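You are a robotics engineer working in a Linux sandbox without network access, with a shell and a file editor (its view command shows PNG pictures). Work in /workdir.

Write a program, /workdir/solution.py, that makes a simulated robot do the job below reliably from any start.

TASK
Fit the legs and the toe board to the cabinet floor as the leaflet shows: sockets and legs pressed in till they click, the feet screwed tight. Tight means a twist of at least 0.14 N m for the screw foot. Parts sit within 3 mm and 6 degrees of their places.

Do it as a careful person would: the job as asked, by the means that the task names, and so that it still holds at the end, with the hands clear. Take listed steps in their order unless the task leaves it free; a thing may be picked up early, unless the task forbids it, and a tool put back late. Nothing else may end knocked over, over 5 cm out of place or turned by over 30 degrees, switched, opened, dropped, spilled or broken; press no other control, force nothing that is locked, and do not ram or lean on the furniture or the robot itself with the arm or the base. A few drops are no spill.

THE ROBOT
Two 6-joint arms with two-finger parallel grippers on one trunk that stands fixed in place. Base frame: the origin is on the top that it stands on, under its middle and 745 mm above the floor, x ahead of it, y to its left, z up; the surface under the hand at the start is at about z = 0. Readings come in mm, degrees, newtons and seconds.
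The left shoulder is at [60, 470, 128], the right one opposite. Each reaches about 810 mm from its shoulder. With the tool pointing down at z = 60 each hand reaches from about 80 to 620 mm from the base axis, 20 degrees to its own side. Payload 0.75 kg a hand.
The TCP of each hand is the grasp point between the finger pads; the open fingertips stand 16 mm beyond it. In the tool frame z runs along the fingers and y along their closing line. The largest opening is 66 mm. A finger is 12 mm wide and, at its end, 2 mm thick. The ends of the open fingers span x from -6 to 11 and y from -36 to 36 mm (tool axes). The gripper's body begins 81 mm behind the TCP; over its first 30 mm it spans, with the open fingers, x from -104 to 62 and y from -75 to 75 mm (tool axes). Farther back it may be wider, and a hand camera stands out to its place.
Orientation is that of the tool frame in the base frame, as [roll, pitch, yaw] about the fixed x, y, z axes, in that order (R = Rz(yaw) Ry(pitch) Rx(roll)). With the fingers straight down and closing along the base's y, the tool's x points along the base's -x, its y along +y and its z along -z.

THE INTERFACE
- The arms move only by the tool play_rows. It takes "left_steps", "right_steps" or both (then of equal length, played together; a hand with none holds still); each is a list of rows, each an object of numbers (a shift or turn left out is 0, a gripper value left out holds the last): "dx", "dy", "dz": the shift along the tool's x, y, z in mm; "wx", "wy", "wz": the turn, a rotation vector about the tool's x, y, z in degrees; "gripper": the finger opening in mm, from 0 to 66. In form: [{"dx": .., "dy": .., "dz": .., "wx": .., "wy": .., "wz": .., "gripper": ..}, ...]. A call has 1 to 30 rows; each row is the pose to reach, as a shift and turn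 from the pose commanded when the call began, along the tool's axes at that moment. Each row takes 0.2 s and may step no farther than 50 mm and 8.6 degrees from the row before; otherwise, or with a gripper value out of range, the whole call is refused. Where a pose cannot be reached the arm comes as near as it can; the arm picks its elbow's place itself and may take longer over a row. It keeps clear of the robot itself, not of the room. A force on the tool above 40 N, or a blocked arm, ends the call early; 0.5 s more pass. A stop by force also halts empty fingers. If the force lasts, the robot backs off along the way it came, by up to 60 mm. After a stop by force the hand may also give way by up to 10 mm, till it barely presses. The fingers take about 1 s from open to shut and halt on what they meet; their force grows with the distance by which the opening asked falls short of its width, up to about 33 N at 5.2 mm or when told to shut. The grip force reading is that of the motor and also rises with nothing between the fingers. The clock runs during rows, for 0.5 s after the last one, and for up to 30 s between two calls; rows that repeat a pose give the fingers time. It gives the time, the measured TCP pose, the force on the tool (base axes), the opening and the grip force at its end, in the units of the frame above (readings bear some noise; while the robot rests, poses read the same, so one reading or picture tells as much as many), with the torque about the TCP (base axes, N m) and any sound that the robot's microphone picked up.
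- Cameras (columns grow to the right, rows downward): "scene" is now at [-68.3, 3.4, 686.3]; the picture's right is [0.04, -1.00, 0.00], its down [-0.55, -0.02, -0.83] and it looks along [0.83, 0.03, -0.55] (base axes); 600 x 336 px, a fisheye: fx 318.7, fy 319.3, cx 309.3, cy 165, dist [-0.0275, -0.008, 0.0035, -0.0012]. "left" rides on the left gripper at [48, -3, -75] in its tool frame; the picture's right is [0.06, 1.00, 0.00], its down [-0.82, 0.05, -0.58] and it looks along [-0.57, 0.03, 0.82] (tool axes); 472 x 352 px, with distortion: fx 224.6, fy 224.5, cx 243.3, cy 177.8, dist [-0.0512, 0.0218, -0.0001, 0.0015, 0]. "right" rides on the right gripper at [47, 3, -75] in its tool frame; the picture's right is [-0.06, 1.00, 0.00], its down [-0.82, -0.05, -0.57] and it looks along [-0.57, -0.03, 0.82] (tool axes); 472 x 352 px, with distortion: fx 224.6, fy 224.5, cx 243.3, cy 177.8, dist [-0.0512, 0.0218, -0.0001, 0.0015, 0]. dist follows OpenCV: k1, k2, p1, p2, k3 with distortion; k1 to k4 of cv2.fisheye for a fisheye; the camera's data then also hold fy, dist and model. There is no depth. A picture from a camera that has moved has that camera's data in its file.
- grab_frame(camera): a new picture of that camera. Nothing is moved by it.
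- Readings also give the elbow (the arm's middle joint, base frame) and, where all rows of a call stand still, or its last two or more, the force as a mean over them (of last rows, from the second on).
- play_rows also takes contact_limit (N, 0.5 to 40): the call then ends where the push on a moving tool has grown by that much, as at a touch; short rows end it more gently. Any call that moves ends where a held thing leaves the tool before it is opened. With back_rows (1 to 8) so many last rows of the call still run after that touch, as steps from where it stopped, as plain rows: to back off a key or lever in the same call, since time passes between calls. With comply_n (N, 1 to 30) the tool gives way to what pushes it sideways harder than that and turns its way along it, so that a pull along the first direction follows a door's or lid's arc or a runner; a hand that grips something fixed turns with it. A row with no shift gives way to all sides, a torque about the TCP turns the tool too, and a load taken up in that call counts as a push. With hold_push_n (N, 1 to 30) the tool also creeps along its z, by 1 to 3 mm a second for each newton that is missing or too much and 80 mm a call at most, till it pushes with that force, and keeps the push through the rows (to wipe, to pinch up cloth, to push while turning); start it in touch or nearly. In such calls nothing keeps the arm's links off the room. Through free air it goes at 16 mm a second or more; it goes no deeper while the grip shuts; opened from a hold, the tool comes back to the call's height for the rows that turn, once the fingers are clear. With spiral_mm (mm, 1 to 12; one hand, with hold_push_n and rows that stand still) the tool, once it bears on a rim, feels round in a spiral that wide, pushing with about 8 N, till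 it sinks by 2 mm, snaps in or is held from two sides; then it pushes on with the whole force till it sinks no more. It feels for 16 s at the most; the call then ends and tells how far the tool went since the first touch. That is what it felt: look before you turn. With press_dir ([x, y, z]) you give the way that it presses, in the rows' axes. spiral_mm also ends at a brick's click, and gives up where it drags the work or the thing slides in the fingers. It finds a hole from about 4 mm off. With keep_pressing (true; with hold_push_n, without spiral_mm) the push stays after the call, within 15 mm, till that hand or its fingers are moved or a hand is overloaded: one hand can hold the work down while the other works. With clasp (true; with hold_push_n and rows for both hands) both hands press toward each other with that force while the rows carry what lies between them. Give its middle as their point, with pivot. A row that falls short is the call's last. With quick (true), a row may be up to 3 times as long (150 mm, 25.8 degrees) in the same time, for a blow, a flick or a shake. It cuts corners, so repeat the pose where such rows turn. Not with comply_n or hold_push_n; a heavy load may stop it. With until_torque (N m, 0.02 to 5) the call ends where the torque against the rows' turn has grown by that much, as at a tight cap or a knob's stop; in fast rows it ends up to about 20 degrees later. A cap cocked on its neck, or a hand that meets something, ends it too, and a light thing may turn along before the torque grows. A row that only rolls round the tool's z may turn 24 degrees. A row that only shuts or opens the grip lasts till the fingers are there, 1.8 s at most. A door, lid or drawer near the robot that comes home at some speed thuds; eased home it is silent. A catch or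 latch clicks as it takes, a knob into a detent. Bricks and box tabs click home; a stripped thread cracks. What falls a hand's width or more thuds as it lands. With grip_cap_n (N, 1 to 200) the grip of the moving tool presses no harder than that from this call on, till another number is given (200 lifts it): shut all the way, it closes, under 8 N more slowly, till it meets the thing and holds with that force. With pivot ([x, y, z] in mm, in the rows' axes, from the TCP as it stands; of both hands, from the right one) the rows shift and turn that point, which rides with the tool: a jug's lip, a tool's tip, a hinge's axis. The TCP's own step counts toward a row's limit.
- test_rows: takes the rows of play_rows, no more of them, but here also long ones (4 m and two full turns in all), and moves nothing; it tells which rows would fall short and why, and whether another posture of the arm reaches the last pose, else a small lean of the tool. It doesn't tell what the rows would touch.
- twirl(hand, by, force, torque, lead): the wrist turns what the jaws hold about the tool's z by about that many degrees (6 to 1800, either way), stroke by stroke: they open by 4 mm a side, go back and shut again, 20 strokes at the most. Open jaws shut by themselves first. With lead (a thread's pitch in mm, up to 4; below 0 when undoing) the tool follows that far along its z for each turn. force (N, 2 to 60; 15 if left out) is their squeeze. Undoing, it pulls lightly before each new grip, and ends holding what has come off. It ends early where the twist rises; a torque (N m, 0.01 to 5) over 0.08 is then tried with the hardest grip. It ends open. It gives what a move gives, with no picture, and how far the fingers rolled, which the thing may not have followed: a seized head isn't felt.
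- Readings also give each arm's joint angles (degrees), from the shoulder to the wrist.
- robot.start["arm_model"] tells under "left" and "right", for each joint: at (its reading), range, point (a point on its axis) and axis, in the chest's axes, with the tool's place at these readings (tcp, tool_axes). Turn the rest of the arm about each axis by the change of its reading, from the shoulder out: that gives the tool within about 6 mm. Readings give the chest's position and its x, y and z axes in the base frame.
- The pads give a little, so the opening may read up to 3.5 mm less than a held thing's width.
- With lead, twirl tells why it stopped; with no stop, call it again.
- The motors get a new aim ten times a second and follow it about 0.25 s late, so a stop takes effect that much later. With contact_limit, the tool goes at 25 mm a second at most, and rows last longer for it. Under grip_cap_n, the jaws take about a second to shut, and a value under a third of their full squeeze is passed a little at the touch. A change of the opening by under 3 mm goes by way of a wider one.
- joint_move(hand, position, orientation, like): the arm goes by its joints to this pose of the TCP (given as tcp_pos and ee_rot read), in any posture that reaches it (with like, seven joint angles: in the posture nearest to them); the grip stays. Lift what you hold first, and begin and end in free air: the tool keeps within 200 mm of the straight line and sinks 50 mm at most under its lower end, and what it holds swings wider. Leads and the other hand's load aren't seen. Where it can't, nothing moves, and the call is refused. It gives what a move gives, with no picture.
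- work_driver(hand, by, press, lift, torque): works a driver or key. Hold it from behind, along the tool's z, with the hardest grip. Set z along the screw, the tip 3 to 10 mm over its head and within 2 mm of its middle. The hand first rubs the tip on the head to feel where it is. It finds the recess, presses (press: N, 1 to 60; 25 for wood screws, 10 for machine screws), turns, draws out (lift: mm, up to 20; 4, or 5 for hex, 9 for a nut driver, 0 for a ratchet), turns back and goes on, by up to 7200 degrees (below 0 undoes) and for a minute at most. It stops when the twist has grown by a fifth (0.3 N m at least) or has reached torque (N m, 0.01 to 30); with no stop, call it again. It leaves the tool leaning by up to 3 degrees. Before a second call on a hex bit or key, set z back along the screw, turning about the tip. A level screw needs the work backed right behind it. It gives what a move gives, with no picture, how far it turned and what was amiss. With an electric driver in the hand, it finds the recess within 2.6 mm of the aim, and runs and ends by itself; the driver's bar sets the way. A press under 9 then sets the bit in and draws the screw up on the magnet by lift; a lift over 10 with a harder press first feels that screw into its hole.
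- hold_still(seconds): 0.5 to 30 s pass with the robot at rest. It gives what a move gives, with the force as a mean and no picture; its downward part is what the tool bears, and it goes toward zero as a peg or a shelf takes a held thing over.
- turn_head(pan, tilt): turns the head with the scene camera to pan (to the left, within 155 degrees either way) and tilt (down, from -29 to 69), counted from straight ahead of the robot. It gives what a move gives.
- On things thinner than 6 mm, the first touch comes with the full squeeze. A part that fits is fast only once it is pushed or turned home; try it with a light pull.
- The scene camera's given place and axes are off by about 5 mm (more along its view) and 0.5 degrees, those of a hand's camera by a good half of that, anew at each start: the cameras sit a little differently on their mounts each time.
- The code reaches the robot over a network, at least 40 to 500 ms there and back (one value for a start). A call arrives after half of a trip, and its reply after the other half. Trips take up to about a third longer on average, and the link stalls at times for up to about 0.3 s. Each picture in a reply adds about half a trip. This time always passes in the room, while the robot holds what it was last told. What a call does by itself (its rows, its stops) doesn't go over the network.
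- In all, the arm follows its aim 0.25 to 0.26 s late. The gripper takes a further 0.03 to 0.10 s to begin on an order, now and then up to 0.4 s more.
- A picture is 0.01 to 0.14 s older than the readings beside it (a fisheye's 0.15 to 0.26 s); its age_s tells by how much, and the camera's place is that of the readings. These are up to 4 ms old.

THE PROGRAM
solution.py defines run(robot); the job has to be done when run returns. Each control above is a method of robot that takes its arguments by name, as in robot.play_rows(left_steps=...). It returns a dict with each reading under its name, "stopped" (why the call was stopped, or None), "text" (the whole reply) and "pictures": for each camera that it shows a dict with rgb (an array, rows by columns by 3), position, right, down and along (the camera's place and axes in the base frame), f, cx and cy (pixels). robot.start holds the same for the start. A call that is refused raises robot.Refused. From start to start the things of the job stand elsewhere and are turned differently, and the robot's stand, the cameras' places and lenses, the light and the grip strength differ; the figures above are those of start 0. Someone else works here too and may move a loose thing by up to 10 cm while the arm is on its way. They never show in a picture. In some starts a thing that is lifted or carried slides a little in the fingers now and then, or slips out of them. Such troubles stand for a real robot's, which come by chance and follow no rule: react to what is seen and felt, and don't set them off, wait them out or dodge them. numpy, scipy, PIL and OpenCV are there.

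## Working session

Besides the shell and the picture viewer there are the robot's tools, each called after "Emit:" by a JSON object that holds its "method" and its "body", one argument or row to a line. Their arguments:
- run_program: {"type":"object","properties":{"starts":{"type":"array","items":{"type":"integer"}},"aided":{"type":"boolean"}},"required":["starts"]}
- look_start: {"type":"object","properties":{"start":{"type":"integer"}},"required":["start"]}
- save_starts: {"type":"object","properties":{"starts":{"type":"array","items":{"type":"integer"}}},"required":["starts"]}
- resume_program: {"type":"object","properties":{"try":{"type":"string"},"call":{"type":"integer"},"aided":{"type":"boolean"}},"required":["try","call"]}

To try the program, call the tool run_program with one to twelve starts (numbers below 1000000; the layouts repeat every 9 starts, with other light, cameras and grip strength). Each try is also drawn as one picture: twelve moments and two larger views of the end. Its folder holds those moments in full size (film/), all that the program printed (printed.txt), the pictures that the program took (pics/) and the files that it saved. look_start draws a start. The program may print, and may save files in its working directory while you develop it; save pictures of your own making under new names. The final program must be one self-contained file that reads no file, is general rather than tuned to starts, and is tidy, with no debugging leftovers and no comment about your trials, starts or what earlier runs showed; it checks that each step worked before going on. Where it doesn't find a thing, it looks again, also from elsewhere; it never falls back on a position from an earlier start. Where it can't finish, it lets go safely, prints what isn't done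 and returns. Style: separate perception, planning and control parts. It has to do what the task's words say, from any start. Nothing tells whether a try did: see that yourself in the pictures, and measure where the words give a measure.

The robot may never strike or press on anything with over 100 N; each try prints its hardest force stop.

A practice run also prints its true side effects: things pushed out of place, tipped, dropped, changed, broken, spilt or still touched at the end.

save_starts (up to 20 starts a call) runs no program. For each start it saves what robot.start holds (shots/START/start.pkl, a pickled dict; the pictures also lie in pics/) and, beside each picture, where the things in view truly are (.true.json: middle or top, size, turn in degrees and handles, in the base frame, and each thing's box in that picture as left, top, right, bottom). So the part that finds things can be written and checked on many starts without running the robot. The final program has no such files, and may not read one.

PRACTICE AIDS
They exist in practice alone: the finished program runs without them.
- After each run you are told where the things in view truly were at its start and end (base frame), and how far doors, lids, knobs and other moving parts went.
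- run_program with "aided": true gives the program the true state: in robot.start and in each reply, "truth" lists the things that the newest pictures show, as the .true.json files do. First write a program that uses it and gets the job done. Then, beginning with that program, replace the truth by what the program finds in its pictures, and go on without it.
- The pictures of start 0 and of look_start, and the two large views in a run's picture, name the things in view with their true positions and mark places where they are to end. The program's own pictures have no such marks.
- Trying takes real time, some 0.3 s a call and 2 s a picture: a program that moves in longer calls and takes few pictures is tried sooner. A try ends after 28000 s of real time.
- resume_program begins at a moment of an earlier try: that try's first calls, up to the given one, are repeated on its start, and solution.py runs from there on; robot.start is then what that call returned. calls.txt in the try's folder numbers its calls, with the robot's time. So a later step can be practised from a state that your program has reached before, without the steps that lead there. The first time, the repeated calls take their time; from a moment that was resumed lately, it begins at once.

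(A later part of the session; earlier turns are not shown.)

```bash
cd /workdir; cat dev/harness.py dev/trace.py dev/x7.py dev/x8.py dev/mock.py dev/lib.py dev/t33.py dev/t35.py dev/t37.py dev/v2.py; ls runs | tail -40; nproc
```

```text
# ---- development harness ----
import pickle as _pk, os as _os, sys as _sys, traceback as _tb, time as _tm
np.set_printoptions(precision=2, suppress=True, linewidth=220)
class Rec:
    def __init__(s, robot):
        s._r = robot; s.start = robot.start; s.Refused = robot.Refused; s.log = []; s.n = 0; s.truth = None; s.t = 0; s.job = None; s.spy = 0
    def __getattr__(s, name):
        if name.startswith('_'): raise AttributeError(name)
        f = getattr(s._r, name)
        def call(**k):
            s.n += 1
            r = f(**k)
            s.t = r.get('time_s', s.t)
            if 'truth' in r and r['truth']: s.truth = r['truth']
            s.log.append((s.n, name, k, {a: b for a, b in r.items() if a != 'text' or r.get('stopped') or r.get('heard')}))
            return r
        return call
    def __getstate__(s): return {}
class _P(_pk.Pickler):
    def persistent_id(s, o):
        if isinstance(o, Rec): return 'robot'
        if isinstance(o, type) and globals().get(o.__name__) is o and o.__name__ not in ('Rotation',): return 'class:' + o.__name__
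        for tab in ('SHAPES', 'JIG'):
            for k, v in globals()[tab].items():
                if o is v: return tab + ':' + k
        if o is PANEL: return 'class:PANEL'
class _U(_pk.Unpickler):
    def persistent_load(s, i):
        if i == 'robot': return s.robot
        a, b = i.split(':')
        return globals()[b] if a == 'class' else globals()[a][b]
def checkpoint(robot, obj, tag=''):
    with open(f'state_{robot.n}.pkl', 'wb') as f: _P(f).dump((robot.n, obj))
def restore(robot, fn):
    with open(fn, 'rb') as f:
        u = _U(f); u.robot = robot; robot.n, obj = u.load()
    return obj
def draw(v, fit, s=2, gam=0.8):
    im = cv2.resize((255 * (np.clip(v.rgb, 0, 255) / 255) ** gam).astype(np.uint8), None, fx=s, fy=s, interpolation=cv2.INTER_CUBIC)
    cs, _ = cv2.findContours(cv2.resize(v.mask.astype(np.uint8), None, fx=s, fy=s), cv2.RETR_LIST, cv2.CHAIN_APPROX_SIMPLE); cv2.drawContours(im, cs, -1, (0, 255, 255), 1)
    for f in (fit if isinstance(fit, list) else [fit]):
        if f is None or f.edges is None or len(f.edges.owner) == 0: continue
        uv, n = f.edges.in_picture(f.view)
        for p, m in zip(uv, f.matched):
            cv2.circle(im, tuple(int(c) for c in np.round(((p + 0.5) * s - 0.5) * 16)), 20, (0, 255, 0) if m > 0.3 else (255, 0, 0), -1, cv2.LINE_AA, 4)
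    return np.ascontiguousarray(im[::-1, ::-1]) if not v.fisheye else im
def shot(robot, fit, tag=''):
    cv2.imwrite(f'fit_{robot.n:04d}{tag}.jpg', draw(fit.view, fit)[:, :, ::-1], [1, 92])
def tw(t): return np.r_[t[:3], np.degrees(t[3:])].round(2)
def run(robot):
    rec = Rec(robot)
    try:
        main(rec)
    except Exception:
        print(_tb.format_exc()[-900:])
    finally:
        print('cpu', round(_tm.process_time()), 'time', rec.t, 'calls', rec.n)
        with open('log.pkl', 'wb') as f: _pk.dump(rec.log, f)


# ---- tracing ----
ROB = [None]; DEPTH = [0]
def now(): return ROB[0].t
def true_of(th):
    """aided: the true origin, yaw and tilt of the part nearest to th, in the program's world"""
    r = ROB[0]; word = {'clip': 'clip', 'socket': 'socket', 'leg': 'cabinet leg', 'foot': 'foot', 'board': 'board'}.get(th.kind)
    c = [t for t in (r.truth or []) if word and word in t['name']]
    if not c or not getattr(r, 'job', None) or not r.job.scene.jig: return ''
    B = pose((520, 70, 30)) @ inverse(r.job.scene.frame); m = apply(B, th.middle)
    t = min(c, key=lambda t: np.linalg.norm(np.array(t['centre']) - m))
    return f"est-true {(m - t['centre']).round(1)} true {t['centre']} y{t['yaw']} t{t['tilt']}"
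def wp(p):
    j = ROB[0].job
    return (apply(pose((520, 70, 30)) @ inverse(j.scene.frame), p) if j.scene.jig else np.asarray(p)).round(1)
def say(*a): print(f'{ROB[0].n:4d} {now():5.0f} ' + ' ' * DEPTH[0] + ' '.join(str(x) for x in a))
def trace(cls, name, before=None, after=None):
    f = getattr(cls, name)
    def g(s, *a, **k):
        if before: say(name, before(s, *a, **k))
        DEPTH[0] += 1
        try: r = f(s, *a, **k)
        except Trouble as e:
            DEPTH[0] -= 1
            if not getattr(e, 'told', 0): say('!!', name, type(e).__name__, e); e.told = 1
            raise
        DEPTH[0] -= 1
        if after: say(name + '>', after(s, r, *a, **k))
        return r
    setattr(cls, name, g)
def pd(th): return f"{th.kind} {wp(th.p)} lean {np.degrees(th.T[:2, 2]).round(1)}" + ('' if th.kind in ROUND else f" yaw {math.degrees(yaw_of(inverse(ROB[0].job.scene.frame) @ th.T)):.1f}")
def look_after(s, fit, scene, free=(), draws=0):
    shot(ROB[0], fit)
    ROB[0].log.append((ROB[0].n, 'state', {}, dict(hand=s.hand, cam=fit.view.T, tool=s.T, mount=s.mount, opening=s.opening, W=[(t.kind, t.T.copy()) for t in scene.things()], free=[scene.things().index(t) for t in free])))
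    return f"{s.hand[0]} {tw(fit.state[:6]).round(1)} sup {fit.support()[0]:.2f}/{fit.support()[1]} " + ' | '.join(f"{pd(t)} sup {fit.support(t)[0]:.2f}/{fit.support(t)[1]} {true_of(t)}" for t in free)
def tool_desc(arm, T):
    d = T[:3, 3] - arm.chain.shoulder
    return f"tilt {math.degrees(math.acos(-T[2, 2])):.0f} daz {math.degrees(wrap(math.atan2(T[1, 1], T[0, 1]) - math.pi / 2 - math.atan2(d[1], d[0]))):.0f}"
trace(Arm, 'look', None, look_after)
trace(Arm, 'settle', None, lambda s, r, goal, a, h, point=PAD, **k: (apply(s.T, point) - apply(goal, point)).round(1))
trace(Arm, 'bear', None, lambda s, r, goal, push, *a: f"{push} miss {(apply(s.T, PAD) - apply(goal, PAD)).round(1)} z {s.load.p[2] if s.load else 0:.1f} F {s.force} w {s.opening} {s.sounds}")
trace(Arm, 'resync', None, lambda s, r: s.in_step)
trace(Worker, 'pick', lambda s, arm, part, grasp: f"{arm.hand} {pd(part)} {tool_desc(arm, part.T @ grasp)}")
trace(Worker, 'clasp', None, lambda s, r, arm, part, goal: f"w {arm.opening} miss {(apply(arm.T, PAD) - apply(goal, PAD)).round(1)}")
trace(Worker, 'put_down', lambda s, arm, T: f"{wp(T[:3, 3])} {tool_desc(arm, T @ inverse(arm.hold))}")
trace(Worker, 'put_in', lambda s, arm, T, h: f"{wp(T[:3, 3])} {tool_desc(arm, T @ inverse(arm.hold))}")
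trace(Worker, 'adjust', lambda s, part, T: pd(part))
trace(Worker, 'screw', lambda s, hole: hole)
trace(Worker, 'survey', None, lambda s, r: f"{s.scene.frame[:3, 3].round()} easel {[wp(e.p) for e in s.scene.easels]} missing {s.missing()}")
trace(Worker, 'calibrate', None, lambda s, r, h: tw(gap(s.arms[h].mount, s.arms[h].read_mount)))
def stroke_after(s, r, arm, centre, tilt, start, end, push=0, **k):
    o = f"{np.degrees([tilt, start, end, r[0]]).round()} push {push} stop {r[1]} miss {(apply(arm.T, PAD) - centre).round(1)} {arm.sounds}"
    if ROB[0].truth and getattr(ROB[0], 'spy', 0):
        ROB[0].grab_frame(camera=arm.hand)
        o += str([(t['name'].split()[-1][:3], t['centre'], t['yaw'], t['tilt']) for t in ROB[0].truth if np.hypot(*(np.array(t['centre']) - wp(centre))[:2]) < 25])
    return o
trace(Worker, 'stroke', None, stroke_after)
trace(Worker, 'sweep', None, lambda s, r, arm, centre, *a, **k: f"miss {(apply(arm.T, PAD) - centre).round(1)} M {arm.moment} F {arm.force} {arm.stopped or ''}")
trace(Job, 'install', lambda s, k, h: f'==== {k} {h}', lambda s, r, k, h: checkpoint(ROB[0], s, f'{k} {h}') or 'ok')
def start_no(): return int(_os.getcwd().rsplit('start', 1)[1].split('_')[0])
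def new_job(robot):
    ROB[0] = robot; robot.job = Job(robot); return robot.job
def resume_job(robot, fn, call=None):
    ROB[0] = robot; job = robot.job = restore(robot, '/workdir/runs/' + fn)
    if call is not None:
        robot.n = call
        for arm in job.worker.arms.values():
            arm.take(robot.start); arm.aim = arm.q.copy(); arm.in_step = False
    robot.truth = robot.start.get('truth'); robot.t = robot.start.get('time_s', 0)
    return job
def stack(arm, centre):
    r = ROB[0]; r.grab_frame(camera=arm.hand)
    d = {t['name'].split()[-1][:3]: t for t in r.truth if np.hypot(*(np.array(t['centre']) - wp(centre))[:2]) < 25}
    y = lambda k: d[k]['yaw'] if k in d else float('nan')
    return f"leg {y('leg'):.0f} foot-leg {(y('foo') - y('leg') + 180) % 360 - 180:.0f} leg-soc {(y('leg') - y('soc') + 180) % 360 - 180:.0f} clip {y('cli'):.0f} foot {d.get('foo', {}).get('centre')}"


def main(robot):
    S = lambda *hs: [('socket', h) for h in hs]
    plans = {
        0: [('socket', 1), ('leg', 1), ('clip', 1), ('foot', 1)],
        1: [('socket', 0), ('leg', 0), ('clip', 0), ('foot', 0)],
        2: [('socket', 3), ('leg', 3), ('foot', 3)],
        6: [('socket', 2), ('leg', 2), ('foot', 2)],
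        8: [('socket', 3), ('leg', 3), ('foot', 3)],
        5: S(0, 1) + [('leg', 1), ('leg', 0), ('clip', 0), ('clip', 1), ('board', 0)],
    }
    job = new_job(robot); robot.spy = 1
    job.run(plans[start_no()])


def main(robot):
    job = resume_job(robot, '014_start1/state_128.pkl', 157)
    w = job.worker; arm = w.arms['left']; seat = job.scene.seat('foot', 0); h = HANDLING['foot']
    centre = apply(seat, (TIGHT_SEAT - h.seat + h.pinch) * UP)
    arm.resync()
    az = math.radians(14); sweep = Worker.sweep
    def step(a, b, push, tag):
        shares = np.linspace(0, 1, 3)[1:]
        arm.follow(arm.postures([leaning(centre, a + (b - a) * s, 0) for s in shares]), rest=0, force=-push * UP)
        M = arm.moment + np.cross(arm.T[:3, 3] - centre, arm.force) / 1000
        say(tag, push, f"Mz {arm.moment[2]:.2f} axis {M[2]:.3f} Fz {arm.force[2]:.1f} lag6 {math.degrees(arm.aim[5] - arm.q[5]):.2f}", stack(arm, centre), arm.sounds)
    for i in range(3):
        step(az, az - 0.14, 0, 'free'); az -= 0.14
    for i in range(3):
        step(az, az + 0.14, 0, 'free back'); az += 0.14
    for push, sign, n in ((0, -1, 4), (5, -1, 4), (10, -1, 4), (15, -1, 4), (20, -1, 4), (28, -1, 5), (0, -1, 3), (28, 1, 8)):
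        arm.settle(leaning(centre, az, 0), 1.5, 2.5, tries=3)
        arm.grip(0)
        if push: arm.bear(leaning(centre, az, 0), push)
        d = 0.14 if sign < 0 else 0.07
        for i in range(n):
            step(az, az + sign * d, push, 'turn'); az += sign * d
        arm.relax(); arm.grip(h.opening)
"""usage: mock.py extra.py start [slip spec]; runs in /tmp/mock/000_startN"""
import sys,os,pickle,glob,time
d=f'/tmp/mock/000_start{sys.argv[2]}'; os.makedirs(d,exist_ok=True); [os.remove(f) for f in glob.glob(d+'/*')]
for f in sorted(glob.glob('/workdir/src/*.py'))+['/workdir/dev/harness.py','/workdir/dev/trace.py','/workdir/dev/xw.py',sys.argv[1]]:
    exec(compile(open(f).read(),f,'exec'))
os.chdir(d)
NAMES={'socket':'leg socket','leg':'cabinet leg','foot':'screw foot','clip':'toe clip','board':'short toe board'}
class Fake:
    class Refused(Exception): pass
    def __init__(s,seed,events):
        s.start=pickle.load(open('/workdir/shots/0/start.pkl','rb')); s.rng=np.random.default_rng(seed); s.t=0; s.events=events; s.carry=0
        s.W=known_world()+[Thing('easel',SHAPES['easel'],pose((177,{6:187,8:172}.get(seed%9,25),0)))]
        s.a={h:Arm(s,h) for h in ('left','right')}; s.true={h:Chain(s.start,h) for h in s.a}; s.held={h:None for h in s.a}; s.fixed=set()
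        for h,a in s.a.items(): s.true[h].errors=s.rng.normal(size=18)*Chain.FIRST_DOUBT*np.r_[np.ones(12)*0.5,np.zeros(6)]
        s.head=(2.1,33.5); s.start['pictures']={k:dict(v) for k,v in s.start['pictures'].items()}
    def reply(s,stopped=None,heard=None):
        r={'stopped':stopped,'time_s':s.t,'text':''}
        if heard: r['heard']=heard
        for h,a in s.a.items():
            T=a.chain.links(a.q)[0]
            r.update({h+'_grip_width':round(a.opening,1),h+'_wrist_force':[0,0,0],h+'_moment':[0,0,0],h+'_tcp_pos':T[:3,3].round(1).tolist(),
              h+'_ee_rot':Rotation.from_matrix(T[:3,:3]).as_euler('xyz',degrees=True).round(1).tolist(),h+'_joint angles':np.insert(np.degrees(a.q*a.signs),2,0).round(1).tolist()})
        return r
    def floor(s,th):
        """lowest origin z, and whether that is a seat"""
        for hx,hy in HOLES:
            c=np.array([520+hx+(CHANNEL_X if th.kind=='board' else 0),70+(0 if th.kind=='board' else hy)]); H=HANDLING[th.kind]; off=np.linalg.norm(th.p[:2]-c)
            if off<2.5 or off<8 and th.p[2]<30+H.seat+H.entry-3 or th in s.fixed and off<20: return 30+H.seat-getattr(th,'down',0),True
            if off<10: return 30+H.seat+H.entry,False
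        top,i=tops_under(s.W[:8],th.p[None,:2]); nest=NESTS.get(th.kind,('',0))
        return top[0]+(nest[1] if s.W[i[0]].kind==nest[0] and th.T[2,2]>0.95 else stand_height(th.kind,th.T[:3,:3])),False
    def drop(s,h,rest=None,shift=(0,0),yaw=0):
        th=s.held[h][0]; s.held[h]=None
        if rest is not None:
            th.T=pose(th.p+[*shift,0],attitude(rest,yaw)); top=tops_under(s.W[:8],th.middle[None,:2])[0][0]; th.T[2,3]=top+stand_height(th.kind,th.T[:3,:3]); return
        z,seat=s.floor(th)
        if th.T[2,2]>0.97: th.T=pose(th.p,swing(th.T[:3,2],UP)@th.T[:3,:3])
        th.T[2,3]=z
        if seat: s.fixed.add(th)
        elif th.kind=='clip' and th.T[2,2]>0.99: th.T=th.T@TIPPING['clip']
    def play_rows(s,until_torque=None,**k):
        h='left' if 'left_steps' in k else 'right'; a=s.a[h]; rows=k[h+'_steps']; O=a.chain.links(a.aim)[0]; heard=None; prev=O; assert 0<len(rows)<=30
        for n,r in enumerate(rows):
            T=O@pose([r['dx'],r['dy'],r['dz']],rot(np.radians([r['wx'],r['wy'],r['wz']]))); g=gap(T,prev); prev=T
            if np.linalg.norm(g[:3])>50 or np.degrees(np.linalg.norm(g[3:]))>8.6: raise s.Refused('row too long')
            a.aim=a.chain.solve(T); assert np.isfinite(a.aim).all(); s.t+=0.2
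            load=a.chain.weight_torques(a.aim); play=(a.PLAY+a.PLAY_UNDER_LOAD*np.abs(load))*s.rng.uniform(0.8,1.2,6); eq=a.aim+a.SAG*load
            a.q=np.clip(a.q,eq-play,eq+play); tool=s.true[h].tool(a.q)
            if s.held[h]:
                th,H=s.held[h]; old=th.T; th.T=tool@H; z,seat=s.floor(th)
                if th in s.fixed and th.kind=='foot':
                    th.down=min(8.5,getattr(th,'down',0)-wrap(yaw_of(th.T)-yaw_of(old))/2/math.pi*3); th.T[2,3]=113-th.down
                    if until_torque and th.down>=8.5 and n>3: a.aim=a.q.copy(); return s.reply('torque')
                elif th.p[2]<z:
                    if seat and z-th.p[2]>8 and th.kind in('socket','leg') and th not in s.fixed: heard='snap'; s.fixed.add(th)
                    a.q=s.true[h].solve(shifted(tool,(z-th.p[2])*UP)); th.T[2,3]=z
                ev=s.events.get(s.carry)
                if ev and np.linalg.norm(th.p-s.origin)>ev[0]:
                    del s.events[s.carry]
                    if ev[1]=='slide': s.held[h]=(th,nudged(H,np.array(ev[2])))
                    else: s.drop(h,*ev[1:]); a.opening=0; a.aim=a.q.copy(); print('DROPPED',th.kind,th.p); return s.reply('the held thing left the tool')
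                others=[t for t in s.W if t is not th]
            else: others=s.W
            m,rad=arm_balls(s.true[h],a.q,a.opening); c=clearance(m,rad,others)
            if c<-2 and not getattr(s,'warned',0)>s.t-3: print('   COLLISION',h,round(float(c),1),[t.kind for t in others if clearance(m,rad,[t])<-2],tool[:3,3]); s.warned=s.t
            if 'gripper' in r:
                if r['gripper']<5 and not s.held[h]:
                    c=[t for t in s.W[8:-1] if t.distance(apply(tool,PAD))<1]; a.opening=0; s.t+=1
                    if c:
                        th=c[0]; H=inverse(tool)@th.T; H[1,3]-=apply(H,HANDLING[th.kind].pinch*UP)[1]; s.held[h]=(th,H); a.opening=HANDLING[th.kind].width-1; s.origin=th.p.copy(); s.carry+=th not in s.fixed
                elif r['gripper']>=5:
                    if s.held[h]: s.drop(h); s.t+=1
                    a.opening=r['gripper']
        s.t+=0.8; return s.reply(heard=heard)
    def joint_move(s,hand,position,orientation,like):
        a=s.a[hand]; a.aim=a.chain.solve(pose(position,Rotation.from_euler('xyz',orientation,degrees=True).as_matrix())); s.t+=1; return s.reply()
    def turn_head(s,pan,tilt): s.head=(pan,tilt); s.t+=1; return s.reply()
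    def hold_still(s,seconds): s.t+=seconds; return s.reply()
    def grab_frame(s,camera):
        p=dict(s.start['pictures'][camera]); s.t+=0.4
        if camera=='scene':
            R=rot_z(math.radians(s.head[0]))@rot([0,math.radians(s.head[1]),0])@np.array([[0,0,1],[-1,0,0],[0,-1,0.]]); C=pose(p['position'],R); true=nudged(C,np.r_[3,-4,2,0.005,-0.006,0.004])
        else: a=s.a[camera]; C=a.chain.links(a.q)[0]@a.read_mount; true=s.true[camera].tool(a.q)@a.read_mount
        p.update(position=C[:3,3],right=C[:3,0],down=C[:3,1],along=C[:3,2]); v=View(p); v.T=true
        k=1 if camera=='scene' else 2; u,w=np.meshgrid(np.arange(0,v.width,k)+(k-1)/2,np.arange(0,v.height,k)+(k-1)/2)
        _,c,i=cast(s.W,true[:3,3],v.rays(np.stack([u,w],-1))); c[i<0]=(110,85,60); im=cv2.resize(c.reshape(*u.shape,3),(v.width,v.height))
        if camera!='scene':
            for pts,_ in finger_lines(a.opening,slice(None)): cv2.fillPoly(im,[np.round(v.pixels(apply(inverse(a.read_mount),pts))*16).astype(np.int32)],(46,45,46),cv2.LINE_AA,4)
        p['rgb']=np.clip(im+s.rng.normal(size=im.shape)*2,0,255).astype(np.uint8)
        return {'pictures':{camera:p},'truth':[dict(name=NAMES[t.kind],centre=t.middle.round().tolist(),yaw=round(math.degrees(yaw_of(t.T))),tilt=round(math.degrees(lean_of(t.T)))) for t in s.W[8:-1]]}
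F=Fake(int(sys.argv[2]),eval(sys.argv[3]) if len(sys.argv)>3 else {})
run(F)
print('END',[(t.kind[:2],*t.p.round().astype(int).tolist()) for t in F.W[8:-1]])
import sys,pickle,time,glob
sys.path.insert(0,'/workdir/dev')
for f in sorted(glob.glob('/workdir/src/*.py'))+['/workdir/dev/harness.py','/workdir/dev/xw.py']:
    exec(compile(open(f).read(),f,'exec'))
from mont import mont
def toolT(r,h): return pose(r[h+'_tcp_pos'],Rotation.from_euler('xyz',r[h+'_ee_rot'],degrees=True).as_matrix())
exec(open('lib.py').read())
RUNS=sorted(r.split('/')[-1] for r in glob.glob('../runs/01[34]_start*'))
TRUE=known_world()[8:]
EY={0:25,1:58,2:20,3:-11,4:61,5:123,6:187,7:137,8:172}
ST=pickle.load(open('../shots/0/start.pkl','rb'))
for r in RUNS[int(sys.argv[1])::int(sys.argv[2])]:
    log=[e for e in pickle.load(open(f'../runs/{r}/log.pkl','rb')) if e[1]!='state']
    i=[k for k,e in enumerate(log) if e[1]=='grab_frame' and e[2]['camera']=='scene'][0 if r[2]=='3' else 1]
    v=View(log[i][3]['pictures']['scene']); rep=log[i-1][3]; t0=time.time()
    for h,sg in (('left',np.ones(6)),('right',np.array([-1,1,1,-1,1,-1]))):
        c=Chain(ST,h); q=np.radians(rep[h+'_joint angles'])[JOINTS]*sg; m,rad=arm_balls(c,q,66.)
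        v.hide(np.vstack([m,c.shoulder-60*UP]),np.r_[rad+20,120])
    P=find_panel(v)
    if P is None: print(r,'NO PANEL'); continue
    jig=jig_at(P); F=Finder(v,jig,[])
    es=F.find({'easel':1},((50,-500),(400,500))); parts=F.find(KIT,((300,-420),(740,560)))
    for t in es+parts: refit(v,jig+es+parts,t,(0,math.pi) if t in es else (0,))
    B=pose((520,70,30))@inverse(P)
    out=[]
    for p in parts:
        q=apply(B,p.p); t=near(TRUE,p.kind,q); out.append(f'{p.kind[:2]}{np.linalg.norm((q-t.p)[:2]):.0f}')
    print(r,round(time.time()-t0,1),[(apply(B,e.p).round()[:2]-[175,EY[int(r.split('start')[1])%9]],round(math.degrees(yaw_of(B@e.T)))) for e in es],len(parts),' '.join(sorted(out)))
exec(open('lib.py').read())
def state_view(run,n):
    log=pickle.load(open(f'/workdir/runs/{run}/log.pkl','rb'))
    r=[e for e in log if e[0]==n]; pic=[e for e in r if e[1]=='grab_frame'][0][3]; st=[e for e in r if e[1]=='state'][0][3]
    v=View(pic['pictures'][st['hand']]); v.T=st['cam']; mask_fingers(v,st['mount'],st['opening'])
    W=[Thing(k,{**SHAPES,**JIG,'panel':PANEL}[k],T) for k,T in st['W']]
    return v,W,st,pic
if __name__=='__main__' and len(sys.argv)>1:
  ims=[]
  for n in (197,198,213):
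    v,W,st,pic=state_view('014_start0',n)
    clip=[t for t in W if t.kind=='clip' and t.p[2]>50][0]; T0=clip.T
    clip.doubt=spread(1,(1,1,8)); o=[]
    for a in range(-60,61,20):
        clip.T=T0; s=refit(v,W,clip,(math.radians(a),)); o.append((a,round(s,2),round(math.degrees(yaw_of(clip.T)))))
    print(n,o)
    clip.T=T0; refit(v,W,clip,np.radians(np.arange(0,360,20)))
    ims.append((str(n),draw(v,Fit(v,W,wanted=[clip]).solve())))
  mont(ims,3,0.7)
exec(open('t35.py').read().split("if __name__")[0])
import functools
KIND=sys.argv[1]
cases=[]
for run in sorted(glob.glob('../runs/014_start*')):
    run=run.split('/')[-1]; log=pickle.load(open(f'../runs/{run}/log.pkl','rb'))
    for e in log:
        if e[1]=='state' and e[3]['free'] and e[3]['W'][e[3]['free'][0]][0]==KIND:
            st=e[3]; pic=[x for x in log if x[0]==e[0] and x[1]=='grab_frame'][0][3]
            v=View(pic['pictures'][st['hand']]); v.T=st['cam']; mask_fingers(v,st['mount'],st['opening'])
            cases.append((run,e[0],v,st,pic['truth']))
def evaluate(shape,show=False):
    sup=[];err=[];ims=[]
    for run,n,v,st,truth in cases:
        W=[Thing(k,shape if k==KIND else {**SHAPES,**JIG,'panel':PANEL}[k],T) for k,T in st['W']]; t=W[st['free'][0]]; t.doubt=spread(1.5,1.5)
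        f=Fit(v,W,free=[t],wanted=[t]).solve(); sup.append(f.support(t)[0])
        m=apply(pose((520,70,30))@inverse(W[0].T),t.middle); err.append(min((m-x['centre'] for x in truth),key=np.linalg.norm))
        if show: ims.append((f'{run} {n}',draw(v,f)[200:704,270:680]))
    if show: mont(ims[:15],5,0.95)
    return np.array(sup),np.array(err)
def leg(ri=12.3,zb=63,top=68,band=60.2,ro=16.1,inner='brass',r=16):
    return Shape(Lathe([(0,0,'steel'),(r,0,'steel'),(r,band,'brass'),(ro,band,'brass'),(ro,top,'brass'),(ri,top,inner),(ri,zb,'cavity'),(ri,30,'cavity'),(0,30,'cavity')]))
def rep(tag,shape):
    s,e=evaluate(shape); print(tag,f'{s.mean():.3f} min {s.min():.2f}','err',e.mean(0),e.std(0),flush=True)
if len(sys.argv)>2: exec(sys.argv[2])
import sys,glob,cv2
from mont import mont
run=sys.argv[1]; fs=sorted(glob.glob(f'/workdir/runs/{run}/fit_*.jpg'))
if len(sys.argv)>2 and sys.argv[2]!='all': fs=[f for f in fs if int(f.split('fit_')[1][:4]) in eval(sys.argv[2])]
cols=int(sys.argv[3]) if len(sys.argv)>3 else 3
mont([(f.split('fit_')[1][:-4],cv2.imread(f)[:,:,::-1]) for f in fs],cols,min(1,1980/cols/944))
002_start1
003_start0
004_start0
005_start0
005_start3
006_start0
006_start5
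006_start7
007_start0
008_start0
009_start0
010_start0
010_start1
010_start2
010_start3
010_start4
010_start6
011_start0
012_start1
013_start0
013_start1
013_start15
013_start16
013_start17
013_start2
013_start23
013_start3
013_start4
013_start5
013_start7
013_start8
014_start0
014_start1
014_start2
014_start5
014_start6
014_start8
015_start1
2
```

View /workdir/start0/pics/000_scene.png

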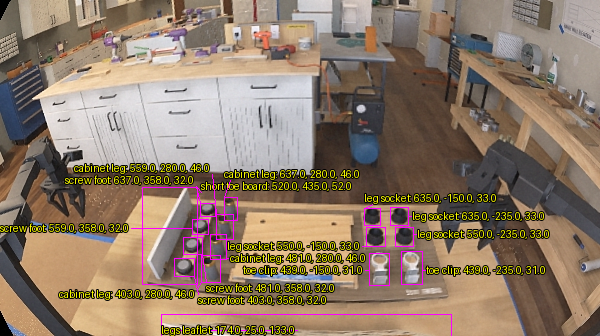

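```bash
cd /workdir; for r in runs/014_start* runs/015*; do echo $r $(grep '^cpu' $r/printed.txt) $(ls $r/pics | wc -l) $(stat -c %y $r/log.pkl | cut -c12-19) $(ls -tr --time-style=full-iso -l $r/fit_*.jpg 2>/dev/null| head -1 | cut -c40-70); done; sed -n 1,200p runs/014_start1/printed.txt | cut -c1-230
```

```text
runs/014_start0 cpu 11 time 402.3 calls 214 88 15:32:43 -23 15:14:31.646209887 +0000 ru
runs/014_start1 cpu 17 time 344.4 calls 176 80 15:28:32 -23 15:14:19.874209324 +0000 ru
runs/014_start2 cpu 10 time 486.4 calls 236 94 15:38:15 -23 15:13:37.314207290 +0000 ru
runs/014_start5 cpu 10 time 166.7 calls 94 50 15:20:54 -23 15:13:57.142208237 +0000 ru
runs/014_start6 cpu 7 time 53.6 calls 27 26 15:14:59 -23 15:13:39.254207382 +0000 ru
runs/014_start8 cpu 10 time 417.4 calls 203 88 15:34:24 -23 15:13:39.834207410 +0000 ru
runs/015_start1 cpu 2 time 414.4 calls 273 86 16:04:39
   1     1  resync> True
   3     6  resync> True
  10    15 survey> [529.  76.  30.] easel [array([172.6,  56.5,  -0. ])] missing {}
  12    21  look> l [ 6.4 10.7 -0.5 -0.6  2.4  0.3] sup 0.88/381 
  14    24  look> l [-1.5 -2.2 -1.   0.   0.5  0.1] sup 0.93/273 
  16    28  look> l [-0.5 -2.4  0.2 -0.4  0.5 -0.3] sup 0.96/365 
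  18    31  look> l [ 0.1  0.4 -0.7 -0.   0.1  0. ] sup 0.99/267 
  18    31 calibrate> [ 3.18  0.23  0.45 -0.1   0.13 -0.03]
  21    40  look> r [ 8.9  5.3 -2.8 -1.9 -0.3  1.3] sup 0.90/414 
  23    44  look> r [ 0.4  2.7  0.  -0.  -0.1  0. ] sup 0.98/299 
  25    48  look> r [ 0.6  1.8  0.5 -0.  -0.1  0. ] sup 0.94/386 
  27    50  look> r [ 0.5 -0.2 -0.7 -0.1 -0.  -0.1] sup 0.97/247 
  27    50 calibrate> [ 0.01  0.71  2.3   0.13  0.19 -0.16]
  27    50 install ==== socket 0
  27    50  pick right socket [ 550.6 -234.9   25. ] lean [0. 0.] tilt 24 daz 4
  29    56   look> r [ 0.3  0.1  0.5  0.1 -0.  -0. ] sup 0.82/259 socket [ 550.2 -234.9   24.9] lean [-0.  0.] sup 0.74/114 est-true [ 0.2  0.1 -0.6] true [550.0, -235.0, 33.0] y90.0 t0
  31    59    settle> [0.8 0.3 0.2]
  32    60   clasp> w 40.7 miss [ 0.4  0.7 -0.3]
  33    62  put_down [460.  35.  41.] tilt 24 daz -2
  35    66   look> r [ 0.2 -0.2 -0.2 -0.  -0.   0. ] sup 0.91/423 socket [458.9  37.   54. ] lean [-0.2 -0.6] sup 0.69/101 est-true [-0.2 -0.  -0.5] true [459.0, 37.0, 62.0] y110.0 t0
  37    69   bear> 1.0 miss [-0.5  1.1  0.4] z 40.4 F [3.5 4.2 5.7] w 40.7 []
  41    74   look> r [-0.2  0.  -0.  -0.   0.   0. ] sup 0.94/452 socket [460.1  36.6  40.9] lean [ 0. -0.] sup 0.78/113 est-true [ 0.1 -0.4 -0.6] true [460.0, 37.0, 49.0] y110.0 t0
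  42    80  pick left socket [460.1  36.6  40.9] lean [ 0. -0.] tilt 12 daz -14
  44    85   look> l [-0.   0.4  0.7  0.1 -0.1 -0. ] sup 0.91/480 socket [460.   36.7  40.9] lean [-0. -0.] sup 0.78/102 est-true [-0.  -0.3 -0.6] true [460.0, 37.0, 49.0] y110.0 t0
  46    88    settle> [ 0.2  0.3 -1.2]
  47    90   clasp> w 40.3 miss [-0.2  0.7 -2.3]
  48    92  put_in [475. 175.  30.] tilt 12 daz -16
  50    94   look> l [0.2 0.  0.  0.  0.  0. ] sup 0.93/464 socket [476.5 174.9  54.1] lean [-0.3  0.3] sup 0.69/89 est-true [ 0.4 -0.  -0.4] true [476.0, 175.0, 62.0] y120.0 t0
  52    97   settle> [-0.4 -0.7 -0.7]
  53    98   bear> 2 miss [-0.2 -0.4  2.7] z 37.8 F [-0.9  1.1  8.6] w 40.0 []
  54   100   bear> 3 miss [-0.1 -0.9  4.9] z 34.9 F [-1.4  1.1 12.4] w 40.0 []
  55   101   bear> 8 miss [-0.2 -1.9  4.1] z 34.1 F [-3.1  2.4 14.5] w 40.0 []
  56   103   bear> 14 miss [-0.3 -2.5  0.1] z 30.1 F [ 4.3 -4.3 17.7] w 40.0 ['snap']
  57   104   bear> 20 miss [-0.6 -2.8 -1. ] z 29.0 F [-1.4 -0.2 20. ] w 40.0 ['snap']
  61   109   look> l [ 0.3 -0.1 -0.1 -0.   0.  -0. ] sup 0.93/507 socket [475.  175.   30.1] lean [-0.2 -0.1] sup 0.74/108 est-true [-0.   0.  -0.4] true [475.0, 175.0, 38.0] y118.0 t0
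  61   109 install> ok
  61   109 install ==== leg 0
  61   109  pick left leg [481.9 280.   12. ] lean [ 0. -0.] tilt 6 daz -17
  63   113   look> l [-0.1 -0.1  0.3  0.   0.   0. ] sup 0.80/544 leg [481.8 279.8  11.8] lean [ 0. -0.] sup 0.54/169 est-true [ 0.8 -0.2 -0.2] true [481.0, 280.0, 46.0] y90.0 t0
  65   116    settle> [-0.6  0.2 -0.8]
  66   117   clasp> w 31.1 miss [-0.7  0.2 -1.3]
  67   119  put_in [475. 175.  34.] tilt 6 daz 14
  69   122   look> l [-0.   0.1  0.1  0.   0.  -0. ] sup 0.84/438 leg [474.2 174.   69.2] lean [ 0.2 -0.3] sup 0.62/166 est-true [ 0.3 -0.2 -1.8] true [474.0, 174.0, 105.0] y109.0 t0 | socket [475.  175.   30.1] lean [-0.3 -0.1] s
  72   126   settle> [ 0.2  0.3 -0.9]
  73   127   bear> 2 miss [ 0.   0.3 -1.8] z 48.2 F [ 2.4 -1.8  2.7] w 31.1 []
  74   129   bear> 3 miss [ 0.2 -0.  -1.3] z 32.7 F [ 2.7 -1.7  6. ] w 31.1 ['snap']
  75   130   bear> 8 miss [ 0.6 -0.1 -1.4] z 32.6 F [ 2.5 -1.7 12.6] w 31.1 ['snap']
  79   135   look> l [ 0.1  0.1 -0.2  0.  -0.   0. ] sup 0.89/467 leg [474.2 175.3  34.2] lean [ 0.4 -0.1] sup 0.69/147 est-true [-0.6  0.2  0.2] true [475.0, 175.0, 68.0] y110.0 t0
  79   135 install> ok
  79   135 install ==== clip 0
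  80   144  pick right clip [ 456.5 -150.7   38. ] lean [0. 0.] yaw -0.4 tilt 30 daz -19
  82   148   look> r [ 0.2 -0.   0.2 -0.  -0.  -0. ] sup 0.85/425 clip [ 455.3 -149.9   38.3] lean [-0. -0.] yaw -0.1 sup 0.89/170 est-true [0.3 0.1 0.3] true [439.0, -150.0, 31.0] y90.0 t0
  84   151    settle> [ 0.  -0.7  0.4]
  85   152   clasp> w 41.1 miss [-0.  -0.1 -0.1]
  86   154  put_down [450.  70.  56.] tilt 30 daz -4
  88   157   look> r [ 0.4 -0.1  0.1  0.  -0.  -0. ] sup 0.70/599 clip [450.   71.2  70.2] lean [-2.  -0.8] yaw 29.6 sup 0.49/279 est-true [ 1.3  0.4 -0.4] true [435.0, 63.0, 63.0] y120.0 t0
  90   160   bear> 1.0 miss [-0.7  0.9 -1.1] z 53.9 F [-0.8 -1.   4.3] w 41.1 []
  94   165   look> r [-0.3 -0.  -0.  -0.   0.   0. ] sup 0.72/615 clip [456.5  75.   39.1] lean [20.7 12.6] yaw 31.5 sup 0.56/210 est-true [ 0.6 -0.1 -0.5] true [441.0, 66.0, 40.0] y122.0 t25
  95   171  pick left clip [456.5  75.   39.1] lean [20.7 12.6] yaw 31.5 tilt 4 daz 65
  97   176   look> l [ 0.  -0.1 -0.1  0.  -0.1 -0. ] sup 0.79/603 clip [456.1  75.2  39.2] lean [20.8 12.4] yaw 31.1 sup 0.45/232 est-true [ 0.2  0.2 -0.4] true [441.0, 66.0, 40.0] y122.0 t25
  99   179    settle> [-0.2 -0.7  0. ]
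 100   181   clasp> w 41.1 miss [ 0.1 -0.9 -0.5]
 101   183  put_in [475. 175.  56.] tilt 24 daz 24
 103   186   look> l [-0.  -0.2  0.1 -0.   0.  -0. ] sup 0.65/402 clip [474.5 174.5 113.3] lean [-2.2 -0. ] yaw -0.8 sup 0.54/272 est-true [ 0.8  0.7 -0.3] true [458.0, 174.0, 106.0] y89.0 t0 | leg [474.2 175.3  34.1] lean [ 0.5 -
 105   189   settle> [ 0.3 -0.5  0.2]
 106   190   bear> 2 miss [ 0.3  0.3 -2.4] z 93.6 F [-0.4  1.   3.9] w 41.1 []
 107   192   bear> 1.0 miss [-0.1  0.5 -0.3] z 82.3 F [ 2.6 -1.   3.5] w 41.1 []
 108   193   bear> 1.0 miss [ 0.1  0.9 -1.3] z 68.1 F [ 0.8 -0.2  3.7] w 41.1 []
 109   195   bear> 1.0 miss [0.6 0.6 0.6] z 56.6 F [ 1.5 -0.9  5.8] w 41.1 []
 113   199   look> l [-0.3 -0.1 -0.2 -0.   0.   0. ] sup 0.78/448 clip [475.2 174.9  56.6] lean [-0.9  0.2] yaw 0.2 sup 0.79/126 est-true [0.3 0.8 0.3] true [459.0, 174.0, 49.0] y90.0 t0
 113   199 install> ok
 113   199 install ==== foot 0
 113   199  pick left foot [480.8 357.5  34. ] lean [0. 0.] tilt 18 daz 34
 115   204   look> l [ 0.   0.2  0.2  0.  -0.   0. ] sup 0.87/217 foot [481.1 358.1  34. ] lean [-0. -0.] sup 0.90/117 est-true [ 0.1  0.1 -0.4] true [481.0, 358.0, 32.0] y90.0 t0
 117   207    settle> [ 0.3  0.3 -0.4]
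 118   209   clasp> w 45.1 miss [ 0.1  0.6 -0.5]
 119   210  put_in [475. 175. 113.] tilt 18 daz -16
 121   215   look> l [ 0.1  0.  -0.1  0.  -0.1  0. ] sup 0.89/748 foot [475.4 174.1 134.1] lean [-0.1  0.3] sup 0.83/94 est-true [ 0.5  0.  -0.3] true [475.0, 174.0, 132.0] y20.0 t0 | leg [474.2 175.4  34.1] lean [ 0.4 -0. ] sup 0
 122   217   settle> [ 0.3  0.3 -0.6]
 123   218   bear> 2 miss [-0.1 -0.1 -1.9] z 113.1 F [-4.2  1.8  1.6] w 45.1 []
 124   220   bear> 1.0 miss [-0.  -0.1 -0. ] z 113.0 F [ 1.7 -1.3  8.2] w 45.1 []
 128   224   look> l [-0.  -0.2 -0.1 -0.   0.  -0. ] sup 0.91/687 foot [474.7 174.9 113.4] lean [-0.1 -0.1] sup 0.91/116 est-true [ 0.7 -0.1 -0. ] true [474.0, 175.0, 111.0] y20.0 t0
 128   224 install> ok
 128   224 screw 0
 131   233  look> l [ 0.1 -0.3  0.   0.  -0.1  0. ] sup 0.91/596 foot [474.8 175.  113.7] lean [-0.2 -0.1] sup 0.85/125 est-true [0.8 0.  0.3] true [474.0, 175.0, 111.0] y20.0 t0
 132   235   settle> [0.7 0.2 0.8]
 135   246   sweep> miss [-0.1  0.4 -3.2] M [-0.03 -0.11  0.02] F [ 5.9 -4.2 -3.4] 
 137   248  stroke> [   0.  126. -199.  325.] push 0 stop False miss [-0.2  0.4 -2.9] [][('cli', [460.0, 175.0, 49.0], 91.0, 0), ('leg', [475.0, 175.0, 68.0], 110.0, 0), ('foo', [475.0, 175.0, 108.0], 55.0, 0), ('soc', [475.0, 175
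 139   258  sweep> miss [-0.1  0.3  0.6] M [0.14 0.11 0.  ] F [11.3 -7.9  0.4] 
 139   258   settle> [-0.1  0.3  0.6]
 142   269   sweep> miss [-0.3  0.5 -2.1] M [ 0.02 -0.02  0.07] F [ 5.4 -5.1 -0.5] 
 144   271  stroke> [   0.  126. -199.  325.] push 0 stop False miss [-0.3  0.6 -2. ] [][('cli', [460.0, 175.0, 49.0], 91.0, 0), ('leg', [475.0, 175.0, 68.0], 109.0, 0), ('foo', [475.0, 175.0, 106.0], 91.0, 0), ('soc', [475.0, 175
 146   281  sweep> miss [ 0.5  0.1 -0.3] M [ 0.1   0.22 -0.02] F [12.5 -9.4  1.4] 
 146   281   settle> [ 0.5  0.1 -0.3]
 149   293   sweep> miss [ 0.1  0.5 -2.6] M [0.21 0.05 0.09] F [10.3 -8.2  0.1] 
 151   294  stroke> [   0.  126. -199.  325.] push 0 stop False miss [ 0.1  0.5 -2.5] [][('cli', [460.0, 175.0, 49.0], 91.0, 0), ('leg', [475.0, 175.0, 68.0], 109.0, 0), ('foo', [475.0, 175.0, 103.0], 126.0, 0), ('soc', [475.0, 17
 153   304  sweep> miss [-0.7  0.6  0.1] M [-0.21 -0.16  0.  ] F [ 0.2 -1.5 -3.8] 
 153   304   settle> [-0.7  0.6  0.1]
 155   310   sweep> miss [ 0.1  0.7 -0.6] M [0.14 0.1  0.07] F [-6.3  4.4 -0.4] 
 157   311  stroke> [  0. 126.  14. 111.] push 0 stop False miss [ 0.4  0.4 -0.3] [][('cli', [459.0, 175.0, 49.0], 89.0, 0), ('leg', [475.0, 175.0, 68.0], 86.0, 0), ('foo', [475.0, 175.0, 102.0], 15.0, 0), ('soc', [475.0, 175.0, 3
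 158   313  sweep> miss [ 0.9  0.1 -0.1] M [-0.01  0.02  0.01] F [-6.8  4.6 -0.5] 
 158   313   settle> [ 0.9  0.1 -0.1]
 160   316   bear> 12 miss [0.8 0.4 0.8] z 0.0 F [ 2.2 -1.5 18.7] w 44.8 []
 161   322   sweep> miss [-0.3  0.1  0.7] M [-0.19  0.    0.19] F [ 6.  -4.2  7.6] 
 164   325  stroke> [  0.  -8. -65.  56.] push 12 stop False miss [0.3 0.2 0.8] [][('cli', [460.0, 175.0, 49.0], 89.0, 0), ('leg', [475.0, 175.0, 68.0], 43.0, 0), ('foo', [475.0, 175.0, 102.0], -40.0, 0), ('soc', [475.0, 175.0, 38
 165   328  sweep> miss [-1.8  0.  -0.8] M [0.04 0.1  0.03] F [ 12.9 -10.3   1.3] 
 165   328   settle> [-1.8  0.  -0.8]
 167   331   bear> 16 miss [-1.5  0.4 -1.3] z 0.0 F [-2.1  1.4 18.9] w 45.1 []
 168   333   sweep> miss [-0.7  0.4 -1. ] M [ 0.11  0.07 -0.1 ] F [ 5.7 -4.9  5.1] stopped in row 5 (left hand): the torque grew by the amount asked; the commanded pose is now the measured one
 171   336  stroke> [  0.  -8. -65.  13.] push 16 stop True miss [ 0.4 -0.4  2.4] [][('cli', [460.0, 175.0, 49.0], 88.0, 0), ('leg', [475.0, 175.0, 68.0], 37.0, 0), ('foo', [475.0, 175.0, 102.0], -53.0, 0), ('soc', [475.0, 175.0, 
 173   338  look> l [-0.4 -0.3  0.3  0.1  0.1  0.1] sup 0.91/596 foot [475.2 174.9 105. ] lean [-0.2  0.1] sup 0.97/121 est-true [ 0.2 -0.1  0.6] true [475.0, 175.0, 102.0] y-53.0 t0
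 174   338 look> l [-0.  -0.   0.1  0.   0.   0. ] sup 0.91/597 
 175   340 resync> True
cpu 17 time 344.4 calls 176
```

```bash
cd /workdir/dev; cat ../runs/014_start6/printed.txt | tail -12 | cut -c1-200; cat xw.py; time python3 t37.py leg "
rep('cur',SHAPES['leg'])
for ri in (12.3,13,13.5): rep(f'cav {ri}',leg(ri=ri,inner='cavity'))
s,e=evaluate(leg(ri=13,inner='cavity'),True); print(s)
"
```

```text
    ~~~~~~~^^^^^^^^^^^^^^^^^^^
  File "solution.py", line 1747, in run
    self.install(kind, hole)
    ~~~~~~~~~~~~^^^^^^^^^^^^
  File "solution.py", line 1834, in g
    try: r = f(s, *a, **k)
             ~^^^^^^^^^^^^
  File "solution.py", line 1718, in install
    raise Trouble(f"no way to bring a {kind} to its place")
<run_path>.Trouble: no way to bring a socket to its place

cpu 7 time 53.6 calls 27
def known_world():
    P = pose((520, 70, 30))
    T = [Thing('panel', PANEL, P)] + [Thing(k, s, P) for k, s in JIG.items()]
    T += [Thing('socket', SHAPES['socket'], pose((x, y, 25))) for x in (550, 635) for y in (-150, -235)]
    T += [Thing('leg', SHAPES['leg'], pose((x, 280, 12))) for x in (403, 481, 559, 637)]
    T += [Thing('foot', SHAPES['foot'], pose((x, 358, 34))) for x in (403, 481, 559, 637)]
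    T += [Thing('clip', SHAPES['clip'], pose((455, y, 38))) for y in (-150, -235)]
    return T + [Thing('board', SHAPES['board'], pose((520, 435, 12), rot_z(math.pi / 2)))]
def near(W, kind, p): return min((t for t in W if t.kind == kind), key=lambda t: np.linalg.norm(t.p[:2] - p[:2]))
cur 0.643 min 0.51 err [ 0.7  -0.29 -0.93] [0.66 0.54 0.76]
cav 12.3 0.679 min 0.54 err [ 0.7  -0.28 -0.93] [0.66 0.55 0.75]
cav 13 0.681 min 0.50 err [ 0.69 -0.31 -0.75] [0.74 0.67 1.13]
cav 13.5 0.680 min 0.47 err [ 0.57 -0.32 -0.49] [0.84 0.69 0.89]
[0.5  0.67 0.61 0.65 0.73 0.75 0.68 0.8  0.76 0.77 0.6  0.68 0.65]
real	0m2.293s
user	0m2.122s
sys	0m0.224s
```

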